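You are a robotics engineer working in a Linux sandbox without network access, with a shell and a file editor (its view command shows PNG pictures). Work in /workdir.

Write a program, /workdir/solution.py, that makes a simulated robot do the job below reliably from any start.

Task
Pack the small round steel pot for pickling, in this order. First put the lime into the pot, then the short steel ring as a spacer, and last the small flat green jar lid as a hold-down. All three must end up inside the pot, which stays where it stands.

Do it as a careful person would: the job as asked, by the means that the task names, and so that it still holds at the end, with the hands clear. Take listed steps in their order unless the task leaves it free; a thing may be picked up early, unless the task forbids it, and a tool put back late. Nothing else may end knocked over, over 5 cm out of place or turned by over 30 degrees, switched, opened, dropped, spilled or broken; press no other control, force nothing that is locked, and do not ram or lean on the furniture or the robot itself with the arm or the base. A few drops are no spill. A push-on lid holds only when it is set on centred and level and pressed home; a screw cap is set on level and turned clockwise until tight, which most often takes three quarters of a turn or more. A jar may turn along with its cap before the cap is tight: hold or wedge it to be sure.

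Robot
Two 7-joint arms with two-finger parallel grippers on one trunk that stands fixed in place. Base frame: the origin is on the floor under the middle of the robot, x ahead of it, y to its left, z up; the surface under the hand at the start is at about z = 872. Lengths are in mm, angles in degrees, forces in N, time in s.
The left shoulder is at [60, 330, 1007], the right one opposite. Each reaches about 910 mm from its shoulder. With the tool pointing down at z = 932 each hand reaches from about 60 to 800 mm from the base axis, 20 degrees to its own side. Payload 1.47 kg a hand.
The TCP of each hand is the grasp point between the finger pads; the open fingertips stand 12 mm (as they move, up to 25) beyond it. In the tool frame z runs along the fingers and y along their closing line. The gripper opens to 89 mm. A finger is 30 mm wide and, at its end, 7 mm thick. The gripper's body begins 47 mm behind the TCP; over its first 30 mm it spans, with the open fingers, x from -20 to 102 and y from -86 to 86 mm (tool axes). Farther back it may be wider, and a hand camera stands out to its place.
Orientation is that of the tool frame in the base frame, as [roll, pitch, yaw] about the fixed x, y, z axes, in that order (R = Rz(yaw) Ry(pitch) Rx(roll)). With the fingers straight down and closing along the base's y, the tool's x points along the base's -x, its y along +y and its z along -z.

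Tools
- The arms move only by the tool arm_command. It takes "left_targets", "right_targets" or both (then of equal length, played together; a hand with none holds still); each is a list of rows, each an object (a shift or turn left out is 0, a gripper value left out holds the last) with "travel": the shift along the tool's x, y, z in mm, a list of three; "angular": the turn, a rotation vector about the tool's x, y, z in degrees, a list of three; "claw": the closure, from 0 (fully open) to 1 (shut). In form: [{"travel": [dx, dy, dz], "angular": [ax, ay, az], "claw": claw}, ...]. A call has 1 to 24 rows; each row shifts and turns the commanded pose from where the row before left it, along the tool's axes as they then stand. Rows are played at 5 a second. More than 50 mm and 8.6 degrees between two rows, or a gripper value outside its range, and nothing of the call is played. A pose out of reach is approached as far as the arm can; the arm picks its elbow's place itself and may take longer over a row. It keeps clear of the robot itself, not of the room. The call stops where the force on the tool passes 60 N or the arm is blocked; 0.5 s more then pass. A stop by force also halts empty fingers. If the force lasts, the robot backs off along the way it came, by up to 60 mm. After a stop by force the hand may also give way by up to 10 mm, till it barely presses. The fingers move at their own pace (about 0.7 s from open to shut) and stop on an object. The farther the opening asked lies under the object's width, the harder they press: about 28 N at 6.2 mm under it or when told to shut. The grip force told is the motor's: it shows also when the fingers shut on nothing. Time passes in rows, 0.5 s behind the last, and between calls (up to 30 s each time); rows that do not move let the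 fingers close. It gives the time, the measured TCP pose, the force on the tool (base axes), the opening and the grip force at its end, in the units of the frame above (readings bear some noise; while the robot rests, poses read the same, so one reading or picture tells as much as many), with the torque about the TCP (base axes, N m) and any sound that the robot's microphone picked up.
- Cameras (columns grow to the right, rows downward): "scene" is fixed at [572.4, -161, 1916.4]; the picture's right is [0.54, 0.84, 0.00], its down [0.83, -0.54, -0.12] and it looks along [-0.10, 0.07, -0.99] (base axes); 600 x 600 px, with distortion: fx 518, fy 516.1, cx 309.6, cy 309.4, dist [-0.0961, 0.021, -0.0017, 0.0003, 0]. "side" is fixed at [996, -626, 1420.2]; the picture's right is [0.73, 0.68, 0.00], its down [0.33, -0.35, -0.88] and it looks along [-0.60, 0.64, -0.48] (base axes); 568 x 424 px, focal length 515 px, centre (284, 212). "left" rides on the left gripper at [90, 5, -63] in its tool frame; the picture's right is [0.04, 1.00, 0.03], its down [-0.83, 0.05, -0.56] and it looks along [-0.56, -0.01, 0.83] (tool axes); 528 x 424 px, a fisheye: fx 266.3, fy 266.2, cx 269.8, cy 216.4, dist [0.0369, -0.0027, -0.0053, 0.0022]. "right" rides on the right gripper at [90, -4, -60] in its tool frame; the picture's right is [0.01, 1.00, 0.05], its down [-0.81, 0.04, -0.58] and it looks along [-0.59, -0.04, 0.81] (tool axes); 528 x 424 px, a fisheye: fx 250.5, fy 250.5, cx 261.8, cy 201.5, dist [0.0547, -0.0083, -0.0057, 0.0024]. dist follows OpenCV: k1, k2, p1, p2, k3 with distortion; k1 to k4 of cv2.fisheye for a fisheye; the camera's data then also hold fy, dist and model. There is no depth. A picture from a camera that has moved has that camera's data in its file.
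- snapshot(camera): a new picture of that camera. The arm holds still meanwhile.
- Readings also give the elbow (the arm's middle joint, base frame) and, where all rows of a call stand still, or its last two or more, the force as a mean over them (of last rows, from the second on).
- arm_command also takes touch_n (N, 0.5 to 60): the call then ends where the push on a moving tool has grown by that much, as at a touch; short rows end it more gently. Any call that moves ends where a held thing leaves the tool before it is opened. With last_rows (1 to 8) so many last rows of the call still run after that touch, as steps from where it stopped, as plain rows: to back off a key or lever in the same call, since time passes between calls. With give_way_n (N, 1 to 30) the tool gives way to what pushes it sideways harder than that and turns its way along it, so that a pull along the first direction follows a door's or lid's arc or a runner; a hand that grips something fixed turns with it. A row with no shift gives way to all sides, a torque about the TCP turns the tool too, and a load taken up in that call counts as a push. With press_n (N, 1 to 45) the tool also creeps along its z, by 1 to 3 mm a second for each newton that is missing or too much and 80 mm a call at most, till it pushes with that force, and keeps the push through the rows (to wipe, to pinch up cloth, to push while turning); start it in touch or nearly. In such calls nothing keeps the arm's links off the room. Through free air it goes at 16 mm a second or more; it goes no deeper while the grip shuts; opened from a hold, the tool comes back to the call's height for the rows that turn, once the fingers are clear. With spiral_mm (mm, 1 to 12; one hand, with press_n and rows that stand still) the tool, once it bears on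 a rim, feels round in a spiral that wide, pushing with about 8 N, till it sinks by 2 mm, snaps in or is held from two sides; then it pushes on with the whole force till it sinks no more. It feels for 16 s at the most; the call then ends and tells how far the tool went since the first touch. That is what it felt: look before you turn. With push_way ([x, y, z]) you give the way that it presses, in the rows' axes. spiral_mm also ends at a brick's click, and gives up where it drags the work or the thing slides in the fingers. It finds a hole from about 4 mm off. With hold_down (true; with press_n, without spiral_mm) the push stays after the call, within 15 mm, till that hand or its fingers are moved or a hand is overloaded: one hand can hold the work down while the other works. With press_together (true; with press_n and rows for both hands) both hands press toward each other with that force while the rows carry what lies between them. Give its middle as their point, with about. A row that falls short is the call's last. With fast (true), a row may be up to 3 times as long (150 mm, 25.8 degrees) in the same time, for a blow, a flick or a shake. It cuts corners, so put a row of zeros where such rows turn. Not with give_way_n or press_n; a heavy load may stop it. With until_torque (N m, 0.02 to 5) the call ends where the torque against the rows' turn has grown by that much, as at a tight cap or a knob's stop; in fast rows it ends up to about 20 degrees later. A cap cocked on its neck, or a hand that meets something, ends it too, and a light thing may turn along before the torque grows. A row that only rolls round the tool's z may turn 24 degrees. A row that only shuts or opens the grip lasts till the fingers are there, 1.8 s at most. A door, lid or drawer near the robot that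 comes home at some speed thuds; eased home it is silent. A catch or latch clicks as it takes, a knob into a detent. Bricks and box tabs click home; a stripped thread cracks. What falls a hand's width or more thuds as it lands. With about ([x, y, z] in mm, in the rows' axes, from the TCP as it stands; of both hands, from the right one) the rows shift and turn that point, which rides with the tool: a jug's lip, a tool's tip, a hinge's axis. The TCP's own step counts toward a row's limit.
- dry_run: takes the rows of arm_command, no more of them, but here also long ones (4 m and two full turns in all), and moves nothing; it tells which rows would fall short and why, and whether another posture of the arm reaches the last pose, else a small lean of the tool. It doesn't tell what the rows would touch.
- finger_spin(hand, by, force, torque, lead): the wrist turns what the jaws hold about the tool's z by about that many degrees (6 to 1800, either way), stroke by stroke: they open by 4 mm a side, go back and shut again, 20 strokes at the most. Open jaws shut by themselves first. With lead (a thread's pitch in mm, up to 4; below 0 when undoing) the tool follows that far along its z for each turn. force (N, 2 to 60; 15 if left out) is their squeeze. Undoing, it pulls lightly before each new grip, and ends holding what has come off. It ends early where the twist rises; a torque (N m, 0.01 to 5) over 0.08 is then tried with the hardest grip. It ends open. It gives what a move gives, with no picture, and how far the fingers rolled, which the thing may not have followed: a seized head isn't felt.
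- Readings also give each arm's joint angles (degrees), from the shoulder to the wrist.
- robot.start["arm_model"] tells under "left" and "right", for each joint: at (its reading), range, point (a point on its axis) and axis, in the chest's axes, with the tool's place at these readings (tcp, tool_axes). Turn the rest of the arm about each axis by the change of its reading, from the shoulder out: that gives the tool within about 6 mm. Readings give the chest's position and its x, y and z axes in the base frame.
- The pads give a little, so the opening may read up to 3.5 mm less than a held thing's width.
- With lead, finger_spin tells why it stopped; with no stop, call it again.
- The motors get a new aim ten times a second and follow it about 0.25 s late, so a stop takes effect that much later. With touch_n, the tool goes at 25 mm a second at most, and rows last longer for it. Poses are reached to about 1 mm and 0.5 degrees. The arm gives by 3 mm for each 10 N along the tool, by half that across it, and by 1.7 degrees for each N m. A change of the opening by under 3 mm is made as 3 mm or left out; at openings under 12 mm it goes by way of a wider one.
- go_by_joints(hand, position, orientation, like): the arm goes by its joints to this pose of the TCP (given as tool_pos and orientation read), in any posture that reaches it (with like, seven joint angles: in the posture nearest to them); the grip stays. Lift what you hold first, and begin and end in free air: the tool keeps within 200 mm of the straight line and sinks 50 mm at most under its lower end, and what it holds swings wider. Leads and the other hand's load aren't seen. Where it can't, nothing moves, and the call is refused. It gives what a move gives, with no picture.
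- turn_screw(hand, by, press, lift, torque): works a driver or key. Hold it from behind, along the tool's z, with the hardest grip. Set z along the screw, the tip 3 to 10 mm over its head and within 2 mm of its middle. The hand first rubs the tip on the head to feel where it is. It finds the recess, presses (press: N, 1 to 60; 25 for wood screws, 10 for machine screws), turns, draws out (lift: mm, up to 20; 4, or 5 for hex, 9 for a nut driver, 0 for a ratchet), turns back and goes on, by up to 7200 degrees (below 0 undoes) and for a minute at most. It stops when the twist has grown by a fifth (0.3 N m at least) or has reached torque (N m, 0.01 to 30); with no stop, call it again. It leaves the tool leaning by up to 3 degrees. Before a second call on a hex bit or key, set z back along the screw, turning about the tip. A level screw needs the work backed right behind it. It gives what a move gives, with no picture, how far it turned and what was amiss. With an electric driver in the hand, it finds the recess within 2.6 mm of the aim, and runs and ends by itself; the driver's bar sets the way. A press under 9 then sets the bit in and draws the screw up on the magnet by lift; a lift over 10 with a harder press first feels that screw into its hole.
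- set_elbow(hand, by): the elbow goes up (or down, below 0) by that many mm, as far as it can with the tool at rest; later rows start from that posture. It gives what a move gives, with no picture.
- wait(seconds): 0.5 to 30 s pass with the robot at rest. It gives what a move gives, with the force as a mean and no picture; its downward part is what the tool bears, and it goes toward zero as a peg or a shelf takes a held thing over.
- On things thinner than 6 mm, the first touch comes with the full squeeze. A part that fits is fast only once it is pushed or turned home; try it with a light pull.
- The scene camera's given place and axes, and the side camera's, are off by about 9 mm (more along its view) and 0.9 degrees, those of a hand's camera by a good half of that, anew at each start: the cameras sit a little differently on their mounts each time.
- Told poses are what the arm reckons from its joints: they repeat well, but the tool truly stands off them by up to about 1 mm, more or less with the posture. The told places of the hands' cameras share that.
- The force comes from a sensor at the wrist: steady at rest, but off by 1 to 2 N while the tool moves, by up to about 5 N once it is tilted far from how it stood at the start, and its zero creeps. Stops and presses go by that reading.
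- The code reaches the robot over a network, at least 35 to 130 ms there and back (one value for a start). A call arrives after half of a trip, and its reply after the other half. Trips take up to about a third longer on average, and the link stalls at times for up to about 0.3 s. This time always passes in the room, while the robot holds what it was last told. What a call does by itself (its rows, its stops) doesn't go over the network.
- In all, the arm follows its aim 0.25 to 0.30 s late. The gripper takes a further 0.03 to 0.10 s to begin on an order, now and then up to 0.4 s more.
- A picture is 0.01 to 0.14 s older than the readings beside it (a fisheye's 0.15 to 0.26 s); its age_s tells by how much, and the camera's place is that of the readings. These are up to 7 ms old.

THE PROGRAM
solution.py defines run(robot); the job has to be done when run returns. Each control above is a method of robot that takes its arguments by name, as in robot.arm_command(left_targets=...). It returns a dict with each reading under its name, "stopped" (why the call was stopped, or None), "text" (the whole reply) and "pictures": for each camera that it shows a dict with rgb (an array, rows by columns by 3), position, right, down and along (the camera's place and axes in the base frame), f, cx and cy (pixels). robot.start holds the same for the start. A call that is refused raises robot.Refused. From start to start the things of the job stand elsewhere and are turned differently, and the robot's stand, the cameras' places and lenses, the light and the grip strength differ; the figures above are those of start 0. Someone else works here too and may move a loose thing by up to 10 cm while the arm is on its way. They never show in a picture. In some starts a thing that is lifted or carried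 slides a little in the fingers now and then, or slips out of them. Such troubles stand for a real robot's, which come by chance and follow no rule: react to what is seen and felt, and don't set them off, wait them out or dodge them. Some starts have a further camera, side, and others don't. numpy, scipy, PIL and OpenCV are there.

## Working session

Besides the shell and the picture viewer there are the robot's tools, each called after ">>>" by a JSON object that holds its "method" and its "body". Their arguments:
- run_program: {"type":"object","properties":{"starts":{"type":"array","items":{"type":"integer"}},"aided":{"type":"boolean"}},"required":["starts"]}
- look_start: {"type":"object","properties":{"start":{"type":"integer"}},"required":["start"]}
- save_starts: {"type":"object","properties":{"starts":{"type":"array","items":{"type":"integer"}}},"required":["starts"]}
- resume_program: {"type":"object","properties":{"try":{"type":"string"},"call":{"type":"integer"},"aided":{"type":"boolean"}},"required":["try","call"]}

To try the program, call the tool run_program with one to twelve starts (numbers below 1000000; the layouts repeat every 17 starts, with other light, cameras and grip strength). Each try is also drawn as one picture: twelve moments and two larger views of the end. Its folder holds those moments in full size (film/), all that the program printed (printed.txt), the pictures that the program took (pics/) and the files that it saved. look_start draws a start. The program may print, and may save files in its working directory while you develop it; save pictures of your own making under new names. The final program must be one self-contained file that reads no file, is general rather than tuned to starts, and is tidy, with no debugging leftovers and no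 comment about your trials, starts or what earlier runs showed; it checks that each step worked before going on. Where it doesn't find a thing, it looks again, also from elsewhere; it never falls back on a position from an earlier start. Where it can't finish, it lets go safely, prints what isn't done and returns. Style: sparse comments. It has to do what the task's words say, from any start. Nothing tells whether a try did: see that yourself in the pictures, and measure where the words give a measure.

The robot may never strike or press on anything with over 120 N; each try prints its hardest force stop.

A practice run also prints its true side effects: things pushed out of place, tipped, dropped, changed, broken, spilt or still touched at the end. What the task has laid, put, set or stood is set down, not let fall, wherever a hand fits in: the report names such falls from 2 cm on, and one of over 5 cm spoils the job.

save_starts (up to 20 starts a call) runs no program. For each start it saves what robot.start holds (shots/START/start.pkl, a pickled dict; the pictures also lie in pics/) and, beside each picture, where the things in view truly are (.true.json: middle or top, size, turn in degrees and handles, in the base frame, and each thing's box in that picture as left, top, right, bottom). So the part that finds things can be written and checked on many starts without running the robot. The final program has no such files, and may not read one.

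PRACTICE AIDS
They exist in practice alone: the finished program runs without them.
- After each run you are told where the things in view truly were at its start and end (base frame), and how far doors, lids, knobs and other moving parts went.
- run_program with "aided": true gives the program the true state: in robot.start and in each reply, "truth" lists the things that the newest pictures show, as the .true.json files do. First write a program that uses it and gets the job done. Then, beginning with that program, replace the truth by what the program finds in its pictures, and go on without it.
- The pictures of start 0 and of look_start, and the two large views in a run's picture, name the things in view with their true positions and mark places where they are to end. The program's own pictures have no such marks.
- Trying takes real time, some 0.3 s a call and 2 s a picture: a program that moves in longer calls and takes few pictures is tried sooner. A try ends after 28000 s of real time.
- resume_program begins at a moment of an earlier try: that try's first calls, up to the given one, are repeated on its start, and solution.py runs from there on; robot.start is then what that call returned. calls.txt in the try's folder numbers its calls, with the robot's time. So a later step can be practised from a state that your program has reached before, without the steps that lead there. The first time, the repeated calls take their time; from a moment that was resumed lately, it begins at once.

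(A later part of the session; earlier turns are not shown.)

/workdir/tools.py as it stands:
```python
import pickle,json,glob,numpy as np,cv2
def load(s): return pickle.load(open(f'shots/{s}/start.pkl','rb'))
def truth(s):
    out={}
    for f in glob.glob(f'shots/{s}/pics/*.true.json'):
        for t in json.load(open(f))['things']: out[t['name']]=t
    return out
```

View /workdir/v/sc0.png

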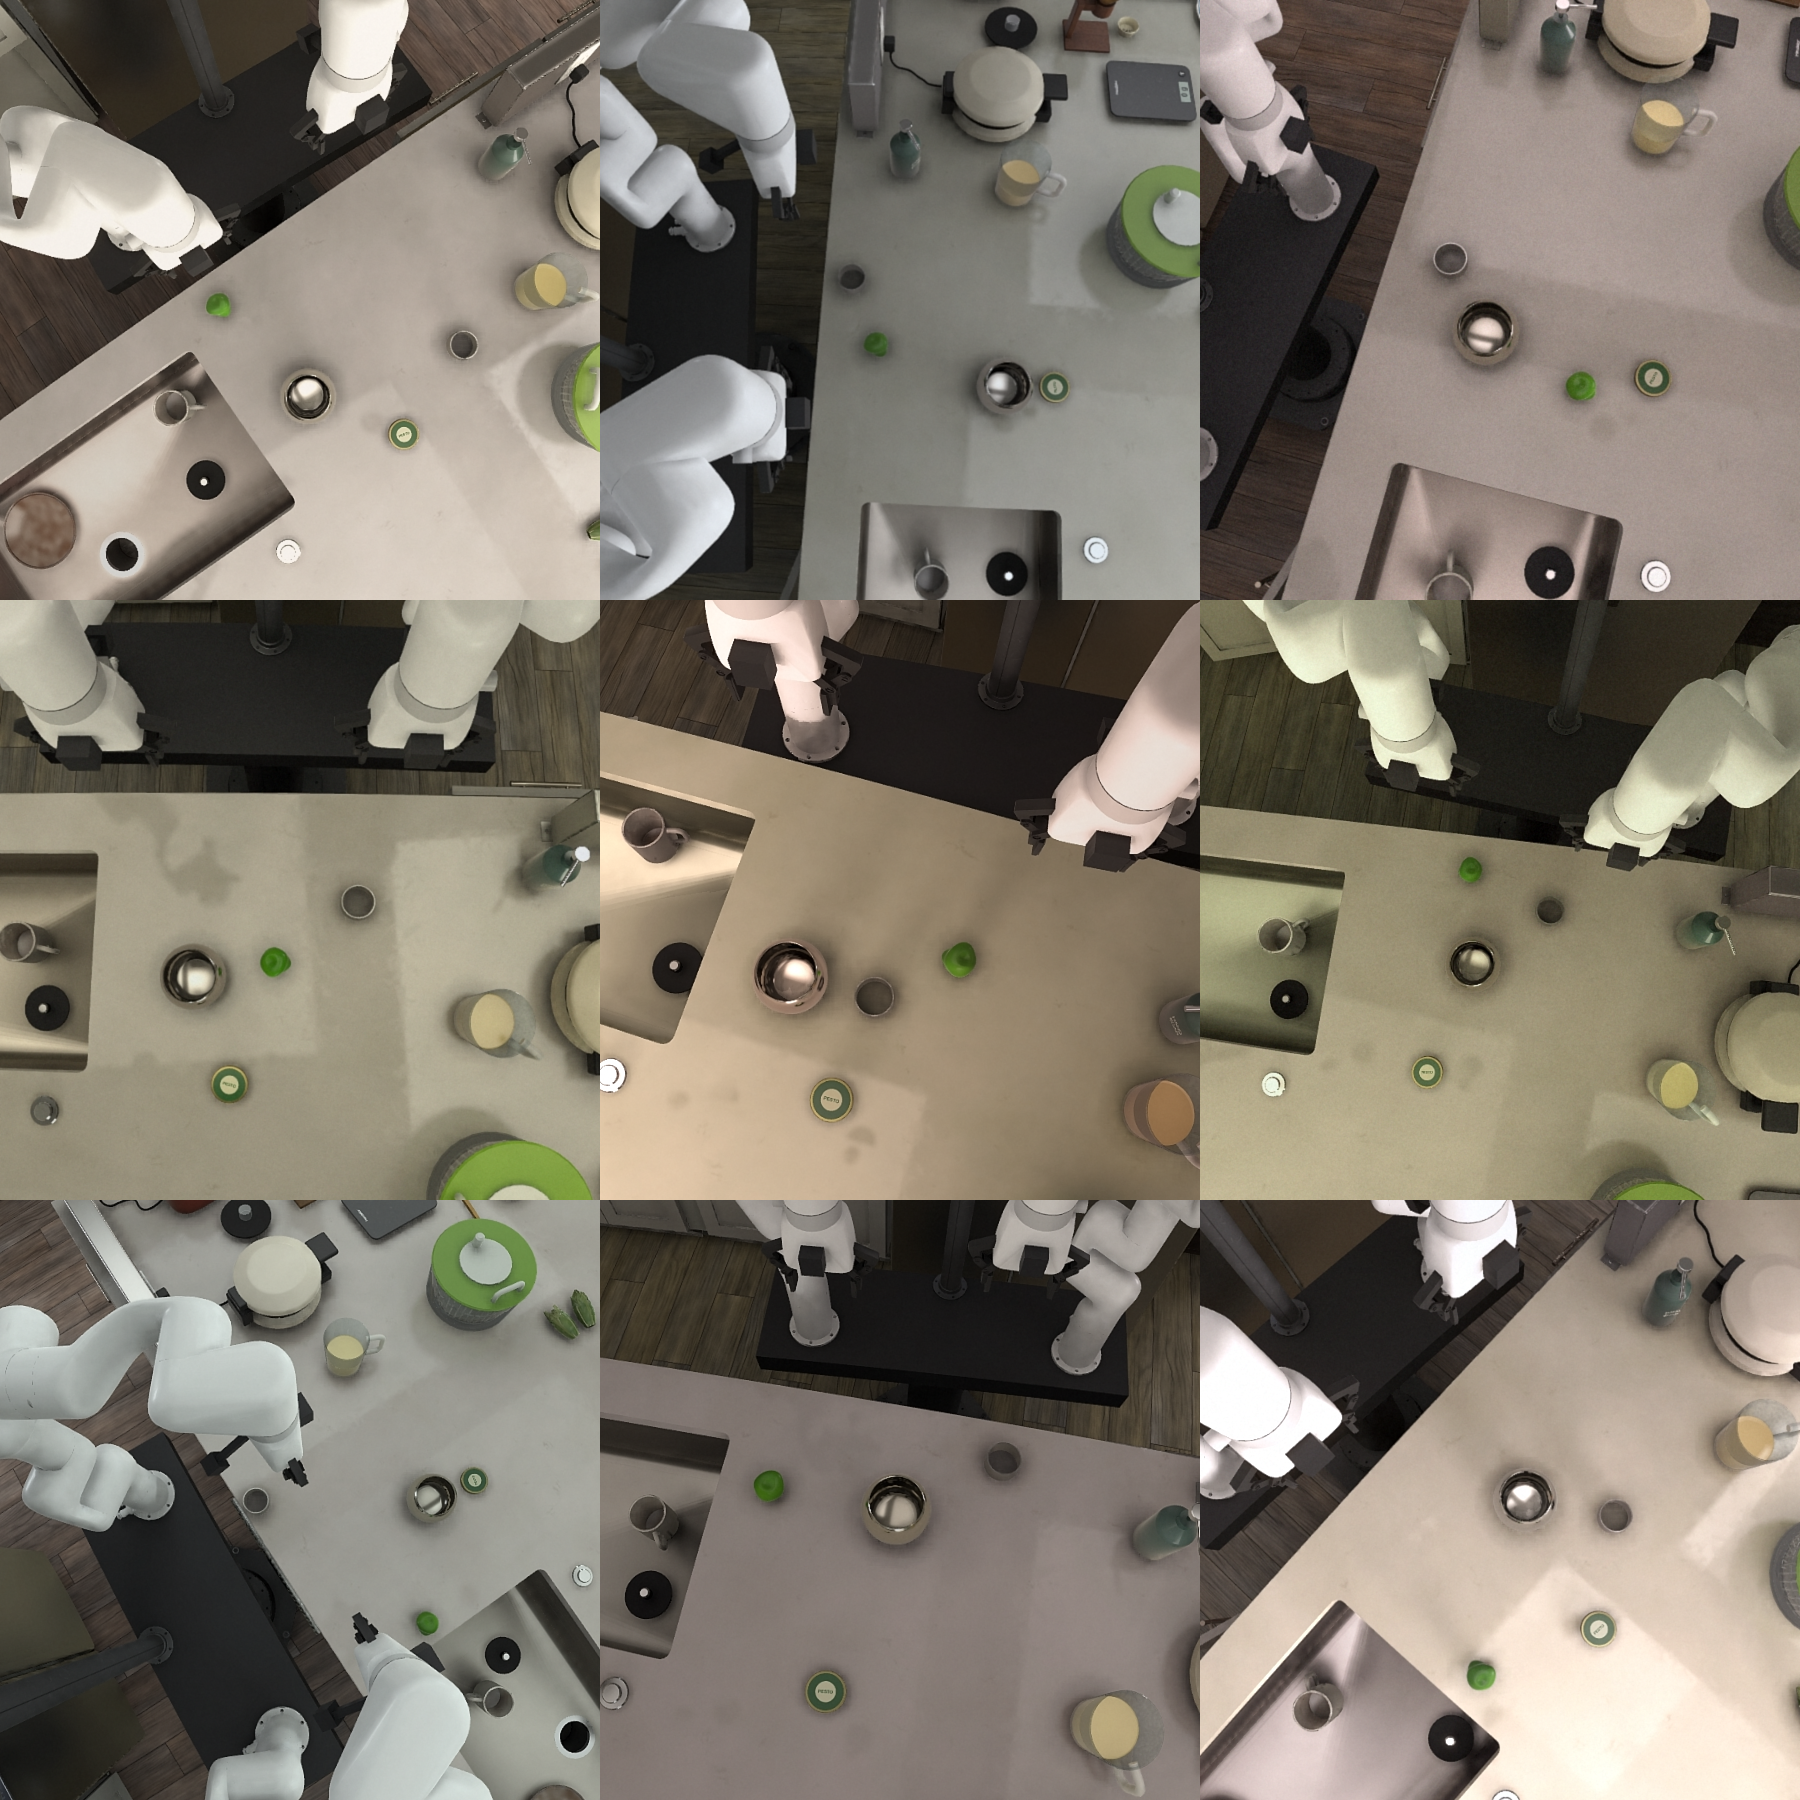

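View /workdir/v/sc1.png

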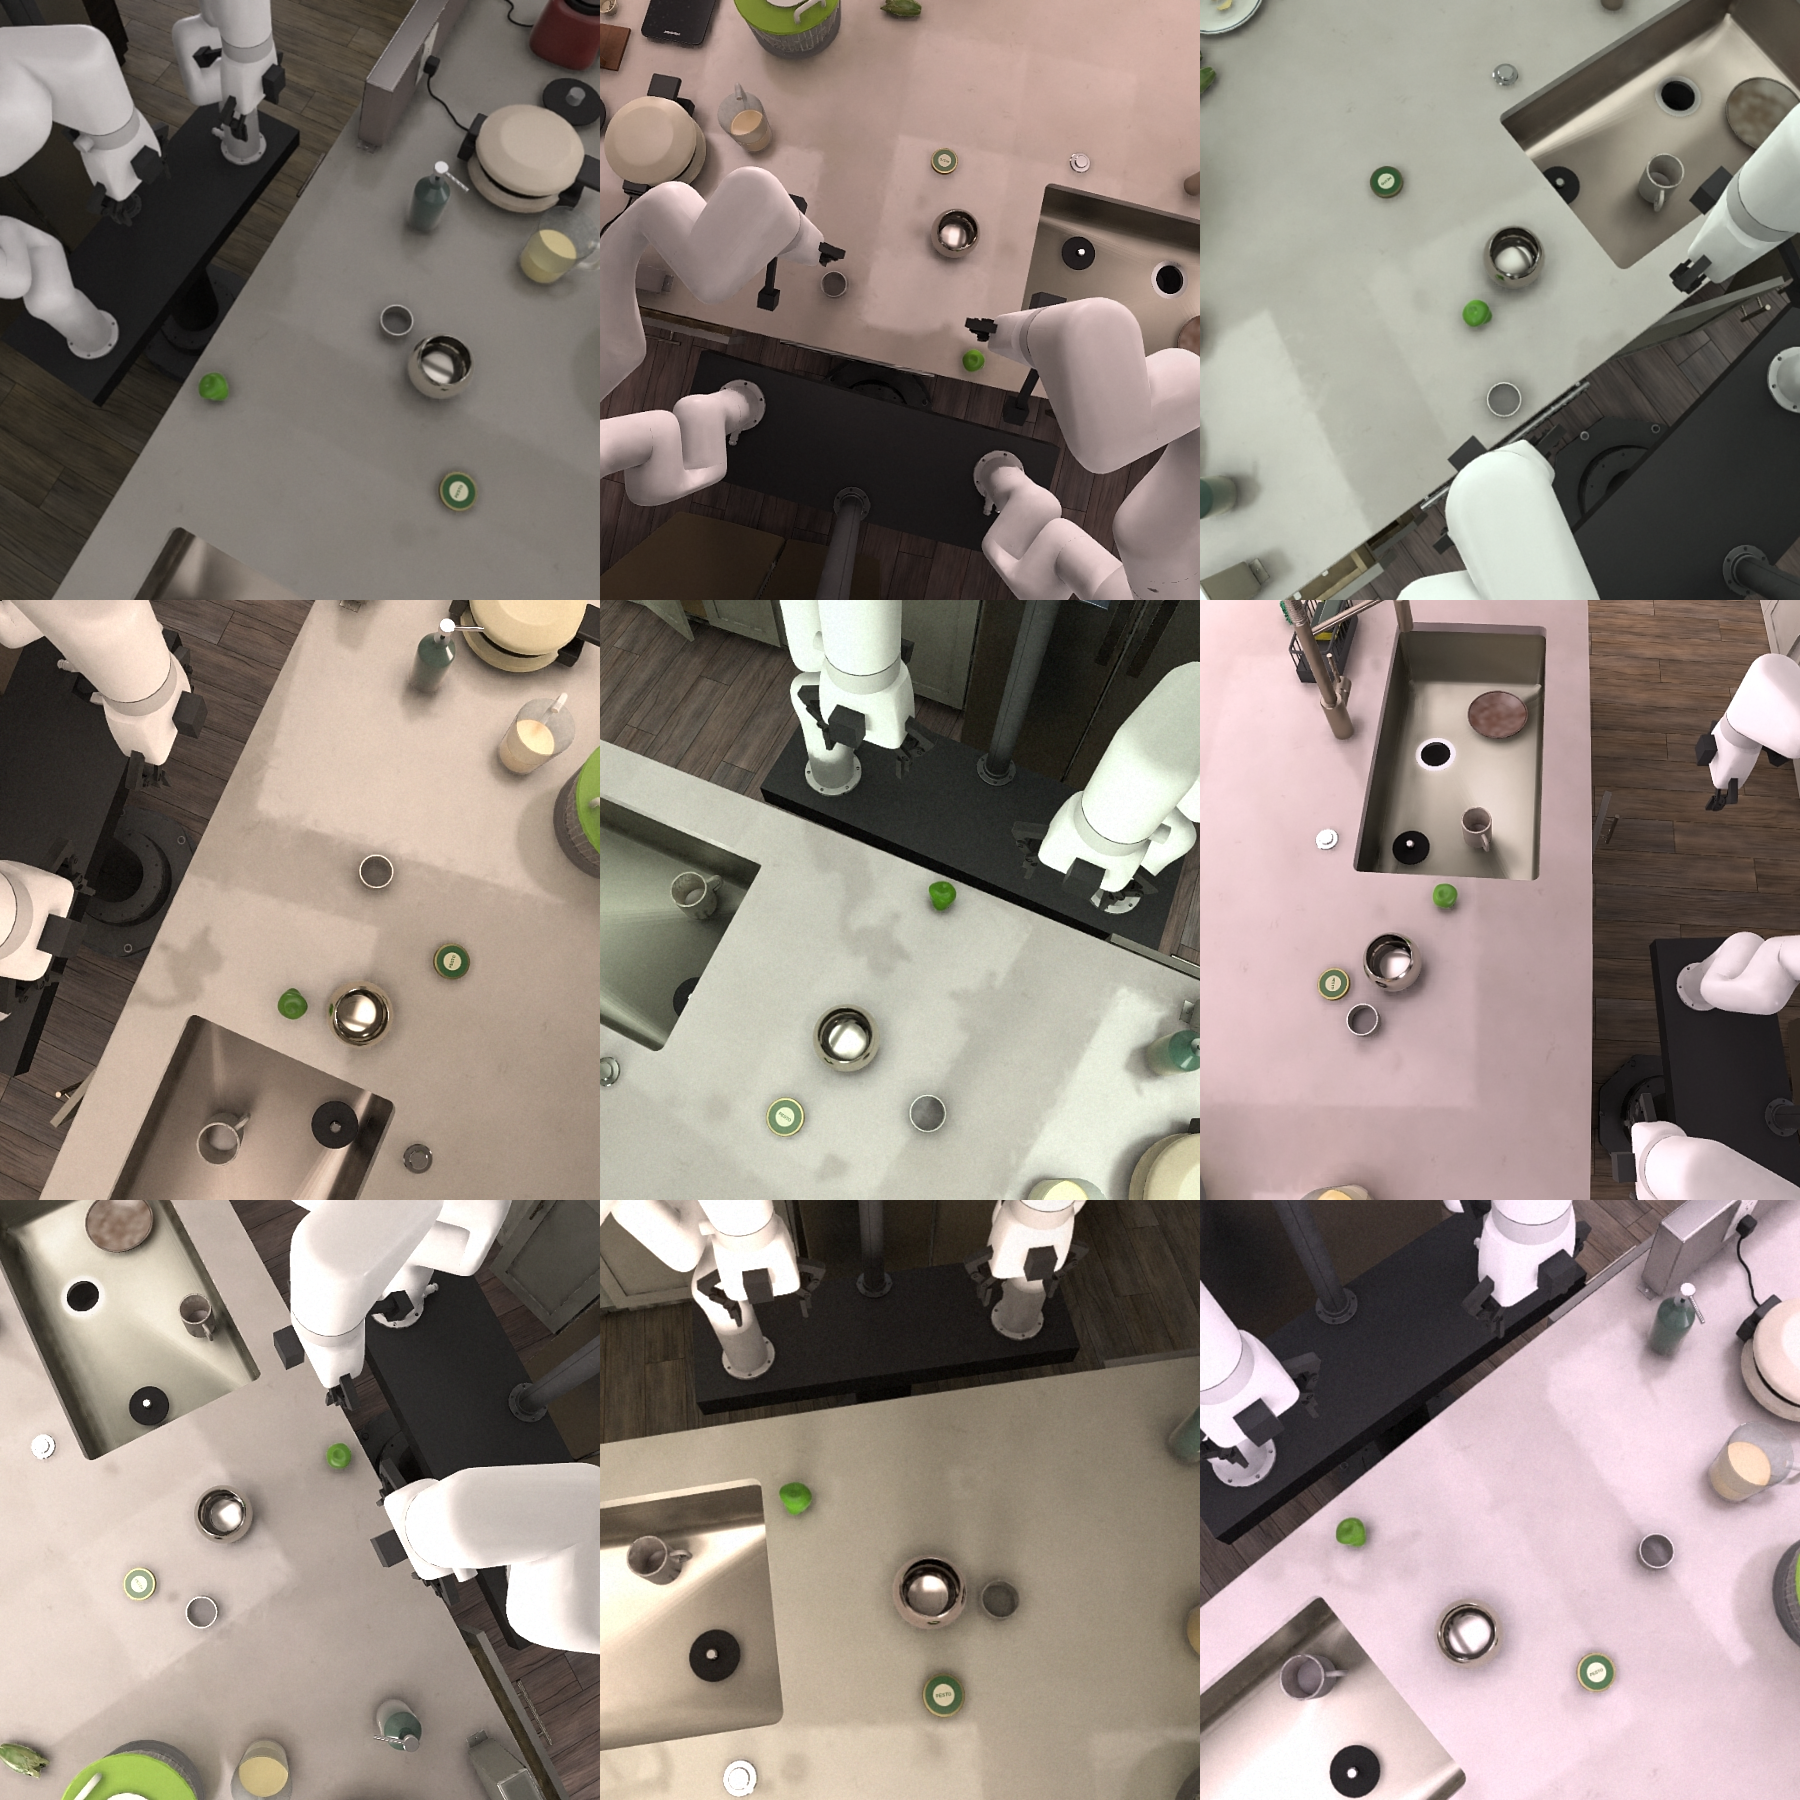

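```bash
cd /workdir; cat >> tools.py <<'E'
def project(c,P):
    P=np.asarray(P,float);d=P-np.asarray(c['position'])
    x,y,z=d@np.asarray(c['right']),d@np.asarray(c['down']),d@np.asarray(c['along'])
    m=c.get('model');k=c.get('dist')
    if m=='fisheye':
        r=np.hypot(x,y)+1e-9;t=np.arctan2(r,z);s=t*(1+k[0]*t**2+k[1]*t**4+k[2]*t**6+k[3]*t**8)/r;x,y=x*s,y*s
    else:
        x,y=x/z,y/z
        if k is not None:
            r=x*x+y*y;g=1+k[0]*r+k[1]*r*r+k[4]*r**3
            x,y=x*g+2*k[2]*x*y+k[3]*(r+2*x*x),y*g+k[2]*(r+2*y*y)+2*k[3]*x*y
    return np.stack([c['cx']+c['f']*x,c['cy']+c.get('fy',c['f'])*y],-1)
def crop(c,P,half,size=300):
    u=project(c,P);d=np.linalg.norm(np.asarray(P)-c['position']);h=half*c['f']/d
    s=size/(2*h);M=np.array([[s,0,size/2-s*u[0]],[0,s,size/2-s*u[1]]])
    return cv2.warpAffine(c['rgb'],M,(size,size),flags=cv2.INTER_CUBIC)
def sheet(name,ims,n):
    ims=list(ims)
    while len(ims)%n: ims.append(np.zeros_like(ims[0]))
    cv2.imwrite(name,np.vstack([np.hstack(ims[i:i+n]) for i in range(0,len(ims),n)])[:,:,::-1])
E
python3 -c "
from tools import *
ims=[]
for s in [0,2,4,7]:
    d=load(s);T=truth(s)
    for n,h in [('lime',45),('steel grease pot',80),('biscuit ring',45),('jar lid',45)]:
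        ims.append(crop(d['pictures']['side'],T[n]['centre'],h))
    ims.append(crop(d['pictures']['side'],np.array(d['right_tool_pos'])+[0,0,50],120))
sheet('v/a.png',ims,5)
"
```

```text
(no output)
```

View /workdir/v/a.png

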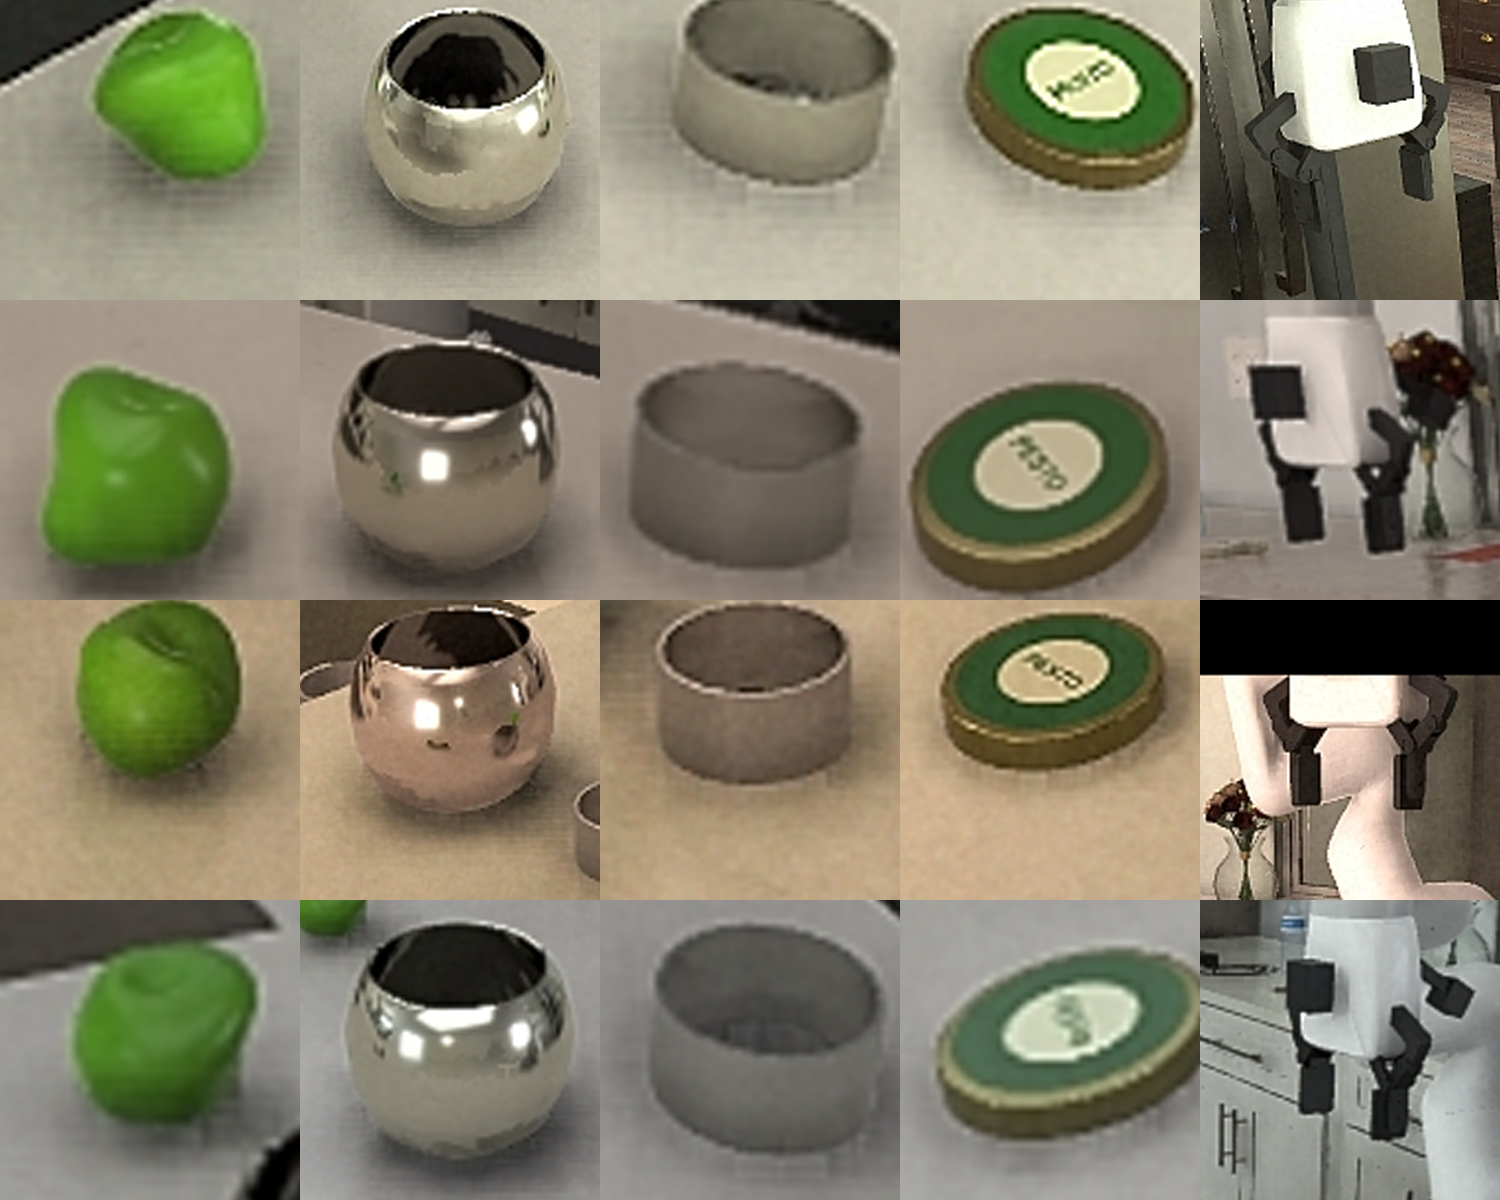

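```bash
cd /workdir; cat > base.py <<'E'
import pickle
import numpy as np
from scipy.spatial.transform import Rotation as Rot

def pose_R(heading, tilt=0.0, spin=0.0):
    return (Rot.from_euler('z', heading, degrees=True) * Rot.from_euler('y', -tilt, degrees=True)
            * Rot.from_euler('z', spin, degrees=True) * Rot.from_euler('x', 180, degrees=True)).as_matrix()

class Arm:
    def __init__(s, robot, side):
        s.robot, s.side = robot, side
        s.shoulder = np.array([60., 330. if side == 'left' else -330., 1007.])
        s.read(robot.start)
    def read(s, r):
        s.r = r
        s.p = np.array(r[s.side + '_tool_pos'], float)
        s.R = Rot.from_euler('xyz', r[s.side + '_orientation'], degrees=True).as_matrix()
        s.opening = r[s.side + '_opening']; s.force = np.array(r[s.side + '_wrist_force'])
        s.q = r[s.side + '_joint angles']
        return r
    def heading(s, p):
        return np.degrees(np.arctan2(p[1] - s.shoulder[1], p[0] - s.shoulder[0]))
    def rows(s, rows, **k):
        for i in range(0, len(rows), 24):
            r = s.read(s.robot.arm_command(**{s.side + '_targets': rows[i:i + 24]}, **k))
            if r['stopped']: break
        return r
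    def move(s, p, R=None, step=40, claw=None, **k):
        R = s.R if R is None else R
        p = np.asarray(p, float)
        rv = Rot.from_matrix(s.R.T @ R).as_rotvec(degrees=True)
        n = int(max(1, np.ceil(np.linalg.norm(p - s.p) / step), np.ceil(np.linalg.norm(rv) / 8)))
        rows = []
        for i in range(n):
            Ri = s.R @ Rot.from_rotvec(rv * i / n, degrees=True).as_matrix()
            row = dict(travel=(Ri.T @ (p - s.p) / n).tolist(), angular=(rv / n).tolist())
            if claw is not None: row['claw'] = claw
            rows.append(row)
        r = s.rows(rows, **k)
        print(s.side, 't', r['t'], 'to', p.round(1), 'err', (s.p - p).round(1), round(np.degrees(Rot.from_matrix(s.R.T @ R).magnitude()), 2), 'F', s.force, 'op', s.opening, r['stopped'], s.q)
        return r
    def grip(s, c):
        r = s.rows([dict(claw=c)])
        print('grip', c, s.opening, r[s.side + '_grasp_force'], s.force, s.p, r['t'])
        return r
SHOTS = []
def shot(robot, cam, tag=''):
    r = robot.snapshot(camera=cam)
    r['tag'] = tag
    SHOTS.append(r)
    pickle.dump(SHOTS, open('shots.pkl', 'wb'))
    return r
E
cat base.py > solution.py; cat >> solution.py <<'E'
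def run(robot):
    T = {t['name']: t for t in robot.start['truth']}
    pot = np.array(T['steel grease pot']['centre']); z0, rim = T['steel grease pot']['foot_top_z']
    a = Arm(robot, 'right')
    h = a.heading(pot)
    r = a.move(a.p + [60, -40, 0], pose_R(100))
    print(r['text'], list(r), list(r['pictures']))
    a.move([pot[0], pot[1], rim + 120], pose_R(h))
    print(shot(robot, 'right')['text'])
    a.move([pot[0], pot[1], rim + 50], pose_R(h))
    shot(robot, 'right'); shot(robot, 'side')
    R = pose_R(h, 35)
    a.move(np.array([pot[0], pot[1], rim + 150]) - R @ [90, -4, -60], R)
    shot(robot, 'right'); shot(robot, 'side')
    a.move([pot[0], pot[1], rim + 40], pose_R(h))
    for c in [0, 0.2, 0.3, 0.35, 0.4, 0.5, 0.6, 0.8, 1.0]:
        a.grip(c)
        r = a.move([pot[0], pot[1], rim - 50], pose_R(h), step=4, touch_n=3)
        print('  claw', c, 'opening', a.opening, 'tcp over rim', a.p[2] - rim)
        if c in (0, .5): print(r['text'])
        if c in (.3, .5, 1):
            shot(robot, 'right'); r = shot(robot, 'side'); print([t['centre'] for t in r['truth'] if 'pot' in t['name']])
        a.move([pot[0], pot[1], rim + 40], pose_R(h))
E
```

```text
(no output)
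```

>>> {"method": "run_program", "body": {"starts": [0], "aided": true}}

```text
start 0: the program ran to its end; ended at 57 s after 43 calls; force stops 0; side effects: none; picture: runs/002_start0/film.png
truly, at the start (base frame, mm): lime middle [365.0, -244.0, 892.0], turned -124.0 degrees; steel grease pot middle [614.0, -190.0, 914.0], turned -153.0 degrees; biscuit ring middle [698.0, 124.0, 887.0], turned 166.0 degrees; jar lid middle [782.0, -72.0, 878.0], turned 75.0 degrees; soap pump middle [431.0, 401.0, 1029.0], slid to -0.0 (shut 0.0, open 15.0)
truly, at the end (base frame, mm): lime middle [365.0, -244.0, 892.0], turned -124.0 degrees; steel grease pot middle [614.0, -190.0, 914.0], turned -153.0 degrees; biscuit ring middle [698.0, 124.0, 887.0], turned 166.0 degrees; jar lid middle [782.0, -72.0, 878.0], turned 75.0 degrees; disposal button middle [853.0, -391.0, 881.0], slid to -0.0 (shut 0.0, open 5.0); soap pump middle [431.0, 401.0, 1029.0], slid to -0.0 (shut 0.0, open 15.0); mug middle [485.0, -459.0, 701.0], turned 59.0 degrees
truly, parts that move: soap pump slides from 0 (shut) to 15 (open) mm: -0 at the start, -0 to -0 on the way, -0 at the end; disposal button slides from 0 (shut) to 5 (open) mm: -0 at the start, -0 to -0 on the way, -0 at the end
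, -134.9]
left_elbow: [50.9, 332.0, 1305.1]
right_tool_pos: [614.2, -189.7, 937.8]
right_orientation: [-179.7, 0.2, 14.2]
right_wrist_force: [0.2, -0.4, 0.6]
right_torque: [0.05, 0.04, 0.0]
right_opening: 44.9
right_grasp_force: 0.1
right_joint angles: [34.9, 22.7, -24.8, 94.3, 10.6, 65.5, -6.9]
right_elbow: [201.0, -257.9, 1258.9]
right joints allow a turn about the tool's z of: [210.0, -180.0]
chest position: [-0.0, -0.2, 1007.0]
chest axes: [[1.0, 0.0, 0.0], [0.0, 1.0, 0.0], [0.0, 0.0, 1.0]]
stopped in row 17 (right hand): the force on the tool changed by as much as was asked; the commanded pose now lies on the row's line, as far along as the tool got
[[614.0, -190.0, 914.0]]
right t 36.6 to [ 614. -190.  996.] err [-0.7  0.1  0.5] 0.22 F [ 0.2 -0.1  0. ] op 44.9 None [34.7, 20.2, -25.0, 88.0, 8.7, 73.5, -5.6]
grip 0.6 36.0 0.0 [ 0.1 -0.1  0.1] [ 613.  -189.6  995.8] 37.6
right t 41.9 to [ 614. -190.  906.] err [-0.2 -0.2 27.8] 0.32 F [ 0.5 -0.3  0.3] op 35.7 stopped in row 18 (right hand): the force on the tool changed by as much as was asked; the commanded pose now lies on the row's line, as far along as the tool got [34.3, 22.4, -23.8, 95.3, 9.4, 64.2, -6.2]
  claw 0.6 opening 35.7 tcp over rim -22.200000000000045
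right t 42.9 to [ 614. -190.  996.] err [-0.6 -0.3  0.2] 0.1 F [ 0.1 -0.2  0. ] op 36.0 None [33.5, 20.2, -23.7, 87.8, 8.4, 73.7, -5.5]
grip 0.8 18.0 0.1 [ 0.1 -0.2  0. ] [ 613.5 -190.2  996.5] 44.1
right t 48.8 to [ 614. -190.  906.] err [ 0.   0.7 19.3] 0.02 F [-0.7 -0.6  1. ] op 17.7 stopped in row 21 (right hand): the force on the tool changed by as much as was asked; the commanded pose now lies on the row's line, as far along as the tool got [33.0, 22.9, -22.3, 95.8, 9.5, 63.2, -6.2]
  claw 0.8 opening 17.7 tcp over rim -30.700000000000045
right t 49.9 to [ 614. -190.  996.] err [-0.5 -0.8  0.4] 0.1 F [ 0.  -0.1  0.3] op 18.0 None [32.4, 20.1, -22.4, 87.8, 7.9, 73.7, -5.2]
grip 1.0 0.0 22.9 [ 0.1 -0.1  0.1] [ 613.6 -190.8  996.3] 50.9
right t 55.7 to [ 614. -190.  906.] err [-0.4 -0.3 16.6] 0.02 F [-0.5 -0.3  0.6] op 0.0 stopped in row 21 (right hand): the force on the tool changed by as much as was asked; the commanded pose now lies on the row's line, as far along as the tool got [32.0, 22.7, -21.0, 96.3, 8.9, 62.6, -5.9]
  claw 1.0 opening 0.0 tcp over rim -33.39999999999998
[[614.0, -190.0, 914.0]]
right t 57.0 to [ 614. -190.  996.] err [ 0.  -0.3 -0.2] 0.14 F [-0.2 -0.2  0. ] op 0.0 None [31.3, 20.1, -21.0, 87.7, 7.4, 73.6, -4.9]
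```

```bash
cd /workdir; ls -R runs/002_start0 | head -60; grep -v '^left_\|^chest' runs/002_start0/printed.txt | cut -c1-200 | head -22; grep 'claw' runs/002_start0/printed.txt
```

```text
runs/002_start0:
calls.txt
film
film.png
pics
printed.txt
shots.pkl
solution.py

runs/002_start0/film:
00_0s.png
01_6s.png
02_11s.png
03_18s.png
04_23s.png
05_29s.png
06_29s.png
07_36s.png
08_42s.png
09_49s.png
10_56s.png
11_57s.png

runs/002_start0/pics:
000_left.json
000_left.png
000_right.json
000_right.png
000_scene.json
000_scene.png
000_side.json
000_side.png
004_right.json
004_right.png
006_right.json
006_right.png
007_side.json
007_side.png
009_right.json
009_right.png
010_side.json
010_side.png
022_right.json
022_right.png
023_side.json
023_side.png
036_right.json
036_right.png
037_side.json
037_side.png
050_right.json
050_right.png
051_side.json
051_side.png
right t 2.8 to [ 391.6 -248.2 1167.3] err [ 0.6  0.5 -0.2] 0.14 F [0.  0.  0.1] op 88.7 None [42.2, -24.7, -19.9, 105.9, -8.2, 97.5, -77.0]
t: 2.8
right_tool_pos: [392.2, -247.7, 1167.1]
right_orientation: [-179.9, 0.0, 99.9]
right_wrist_force: [0.0, 0.0, 0.1]
right_torque: [0.0, -0.01, 0.0]
right_opening: 88.7
right_grasp_force: 0.0
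right_joint angles: [42.2, -24.7, -19.9, 105.9, -8.2, 97.5, -77.0]
right_elbow: [14.3, -395.1, 1293.9]
right joints allow a turn about the tool's z of: [270.0, -160.0]
right t 5.6 to [ 614. -190. 1076.] err [-0.1 -0.7  0.5] 0.23 F [-0.4 -0.4  0. ] op 88.7 None [31.5, 21.5, -23.5, 72.7, 8.4, 87.7, -5.2]
taken
right t 6.8 to [ 614. -190. 1006.] err [ 0.6  0.8 -0.4] 0.4 F [-0.2 -0.2  0.3] op 88.7 None [35.3, 20.4, -26.0, 86.4, 9.1, 74.9, -5.7]
right t 8.6 to [ 576.9 -203.5 1005.2] err [-0.3  0.1  0.6] 0.19 F [-0.3  2.1 -0.8] op 88.7 None [38.3, -9.8, -24.7, 135.0, -10.1, 19.2, 7.1]
right t 10.3 to [ 614. -190.  996.] err [-0.2 -0.4 -0.4] 0.22 F [ 0.  -0.2  0.3] op 88.7 None [35.2, 20.7, -25.9, 87.6, 9.4, 73.9, -6.1]
grip 0 88.7 0.1 [ 0.3 -0.3  0.2] [ 613.8 -190.1  995.5] 11.1
right t 13.9 to [ 614. -190.  906.] err [ 0.3 -0.3 55.7] 0.1 F [-0.3 -0.2  0.7] op 88.7 stopped in row 11 (right hand): the force on the tool changed by as much as was asked; the commanded pose now li
  claw 0 opening 88.7 tcp over rim 5.7000000000000455
t: 13.9
right_tool_pos: [614.3, -190.3, 961.7]
right_orientation: [-179.9, 0.0, 14.2]
  claw 0 opening 88.7 tcp over rim 5.7000000000000455
  claw 0.2 opening 70.7 tcp over rim 18.399999999999977
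  claw 0.3 opening 61.9 tcp over rim 20.299999999999955
  claw 0.35 opening 58.1 tcp over rim 20.200000000000045
  claw 0.4 opening 52.7 tcp over rim 14.200000000000045
  claw 0.5 opening 44.9 tcp over rim -18.200000000000045
  claw 0.6 opening 35.7 tcp over rim -22.200000000000045
  claw 0.8 opening 17.7 tcp over rim -30.700000000000045
  claw 1.0 opening 0.0 tcp over rim -33.39999999999998
```

```bash
cd /workdir; python3 -c "
from tools import *
S=pickle.load(open('runs/002_start0/shots.pkl','rb'))
print(list(S[0]))
ims=[cv2.resize(list(s['pictures'].values())[0]['rgb'],(528,424)) for s in S]
sheet('v/a.png',[ims[i] for i in (0,1,3,5,7,9,4,8,10)],3)
"
```

```text
['stopped', 'text', 'taken', 'truth', 'pictures', 'tag']
```

View /workdir/v/a.png

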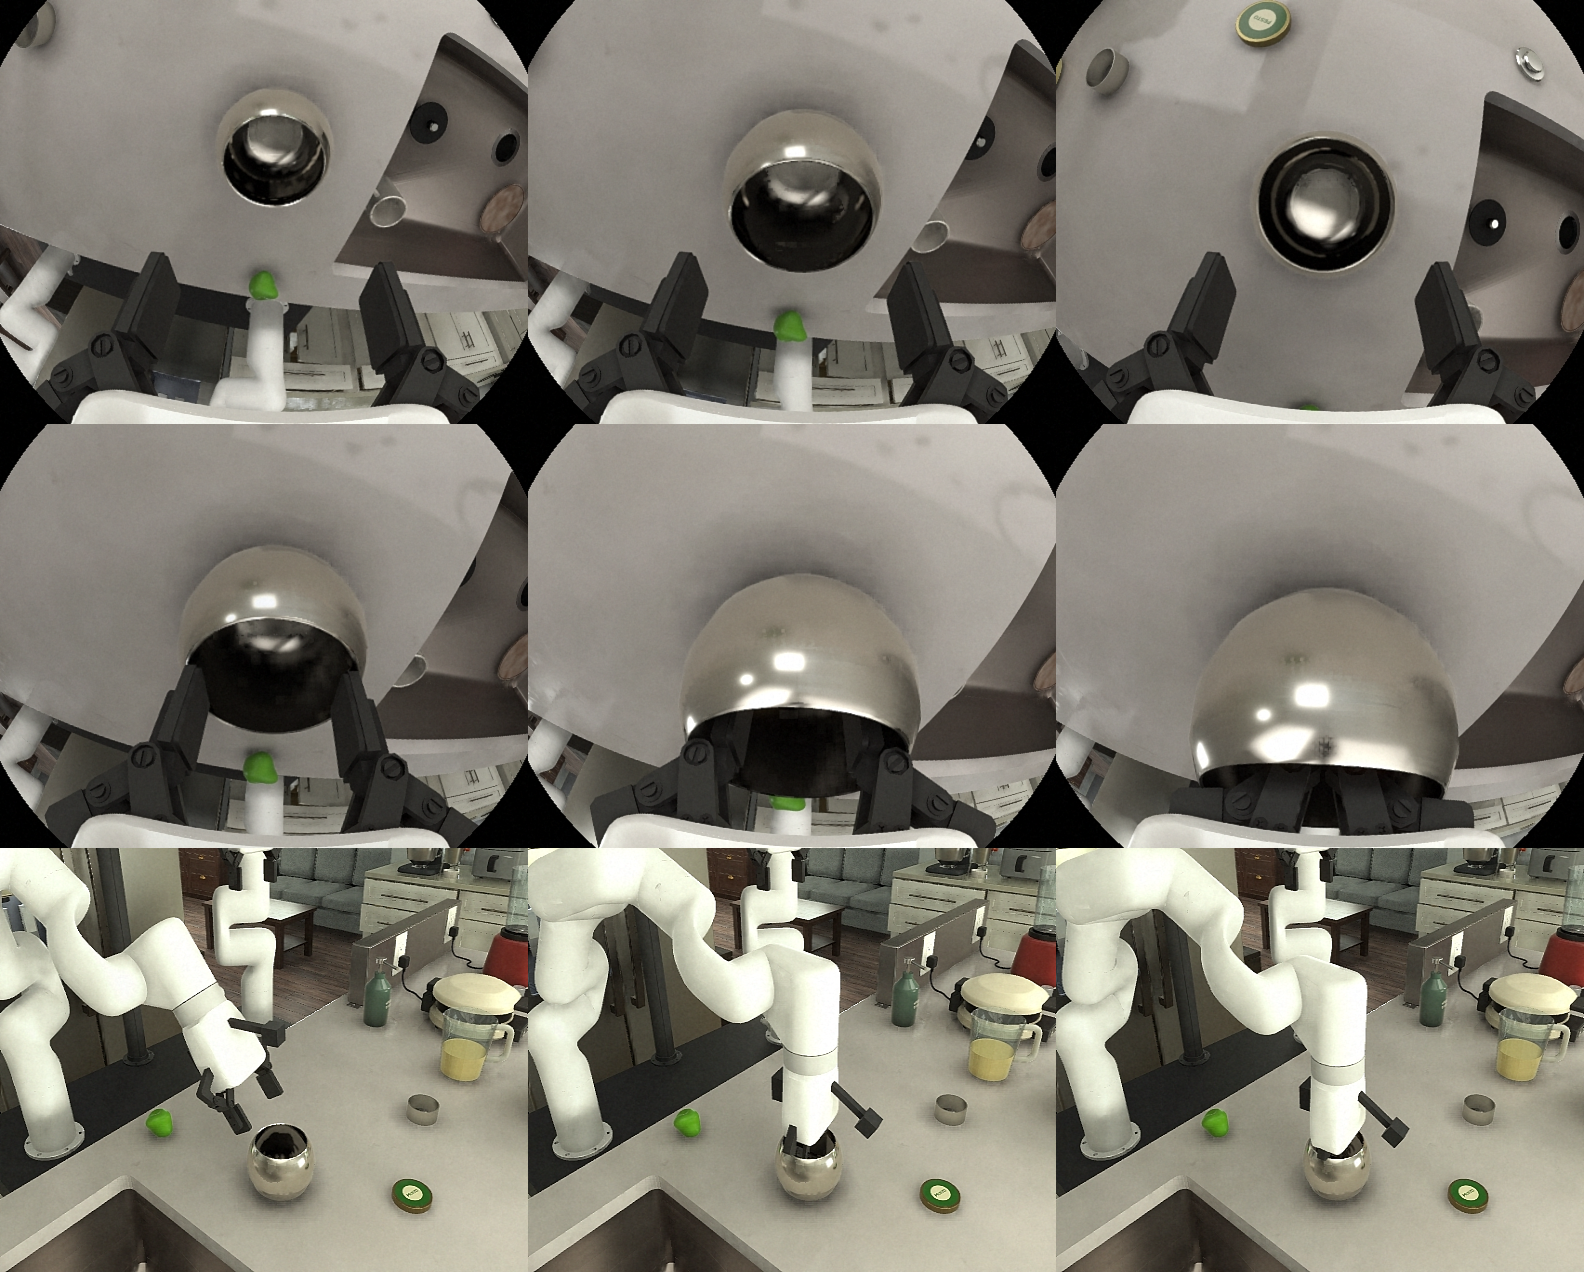

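```bash
cd /workdir; cat base.py > solution.py; cat >> solution.py <<'E'
def run(robot):
    T = {t['name']: t for t in robot.start['truth']}
    z0, rim = T['steel grease pot']['foot_top_z']
    lid = np.array(T['jar lid']['centre'])
    a = Arm(robot, 'right')
    a.move(a.p + [60, -40, 0], pose_R(100))
    a.move([600, -200, 1200], pose_R(10, 20))
    a.move([680, -140, 1480], pose_R(10, 88))
    shot(robot, 'scene', (a.p, a.R, a.opening))
    a.grip(1); shot(robot, 'scene', (a.p, a.R, a.opening))
    a.move([680, -140, 1480], pose_R(10, 88) @ Rot.from_euler('z', 90, degrees=True).as_matrix())
    shot(robot, 'scene', (a.p, a.R, a.opening))
    a.move([680, -140, 1400], pose_R(10, 70))
    h = a.heading(lid); u = np.array([np.cos(np.radians(h)), np.sin(np.radians(h)), 0])
    R = pose_R(h, 45)
    for D in [820, 850, 858, 864, 870]:
        p = a.shoulder + u * D
        p[2] = 1010
        w = p - 247 * R[:, 2] - 76 * R[:, 0]
        print('wrist', np.linalg.norm(w - a.shoulder), robot.dry_run(right_targets=[dict(travel=(a.R.T @ (p - a.p)).tolist(), angular=Rot.from_matrix(a.R.T @ R).as_rotvec(degrees=True).tolist())]))
        r = a.move(p, R); print(r['right_elbow'], r['text'].split('\n')[-1])
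        if D == 858:
            shot(robot, 'scene', (a.p, a.R, a.opening, r['right_elbow'])); shot(robot, 'side', (a.p, a.R, a.opening, r['right_elbow']))
    R = pose_R(h, 40)
    corner = np.array([-15, 0, 24.4])
    top = np.array([lid[0], lid[1], z0 + 10.5])
    a.move(top + [0, 0, 15] - R @ corner, R)
    r = a.move(top - [0, 0, 10] - R @ corner, R, step=2, touch_n=2)
    print('corner over lid', (a.p + R @ corner - top))
    for f, d in [(3, [0, 40, 0]), (6, [-40, 0, 0]), (2, [40, 0, 0])]:
        r = a.move(a.p + d, R, step=5, press_n=f, push_way=(a.R.T @ [0, 0, -1]).tolist())
        print(r['text'].split('\n')[-1])
        r = shot(robot, 'right'); print([(t['centre'], t['tilt']) for t in r['truth'] if 'lid' in t['name']])
    a.move(a.p + [0, 0, 60])
E
```

```text
(no output)
```

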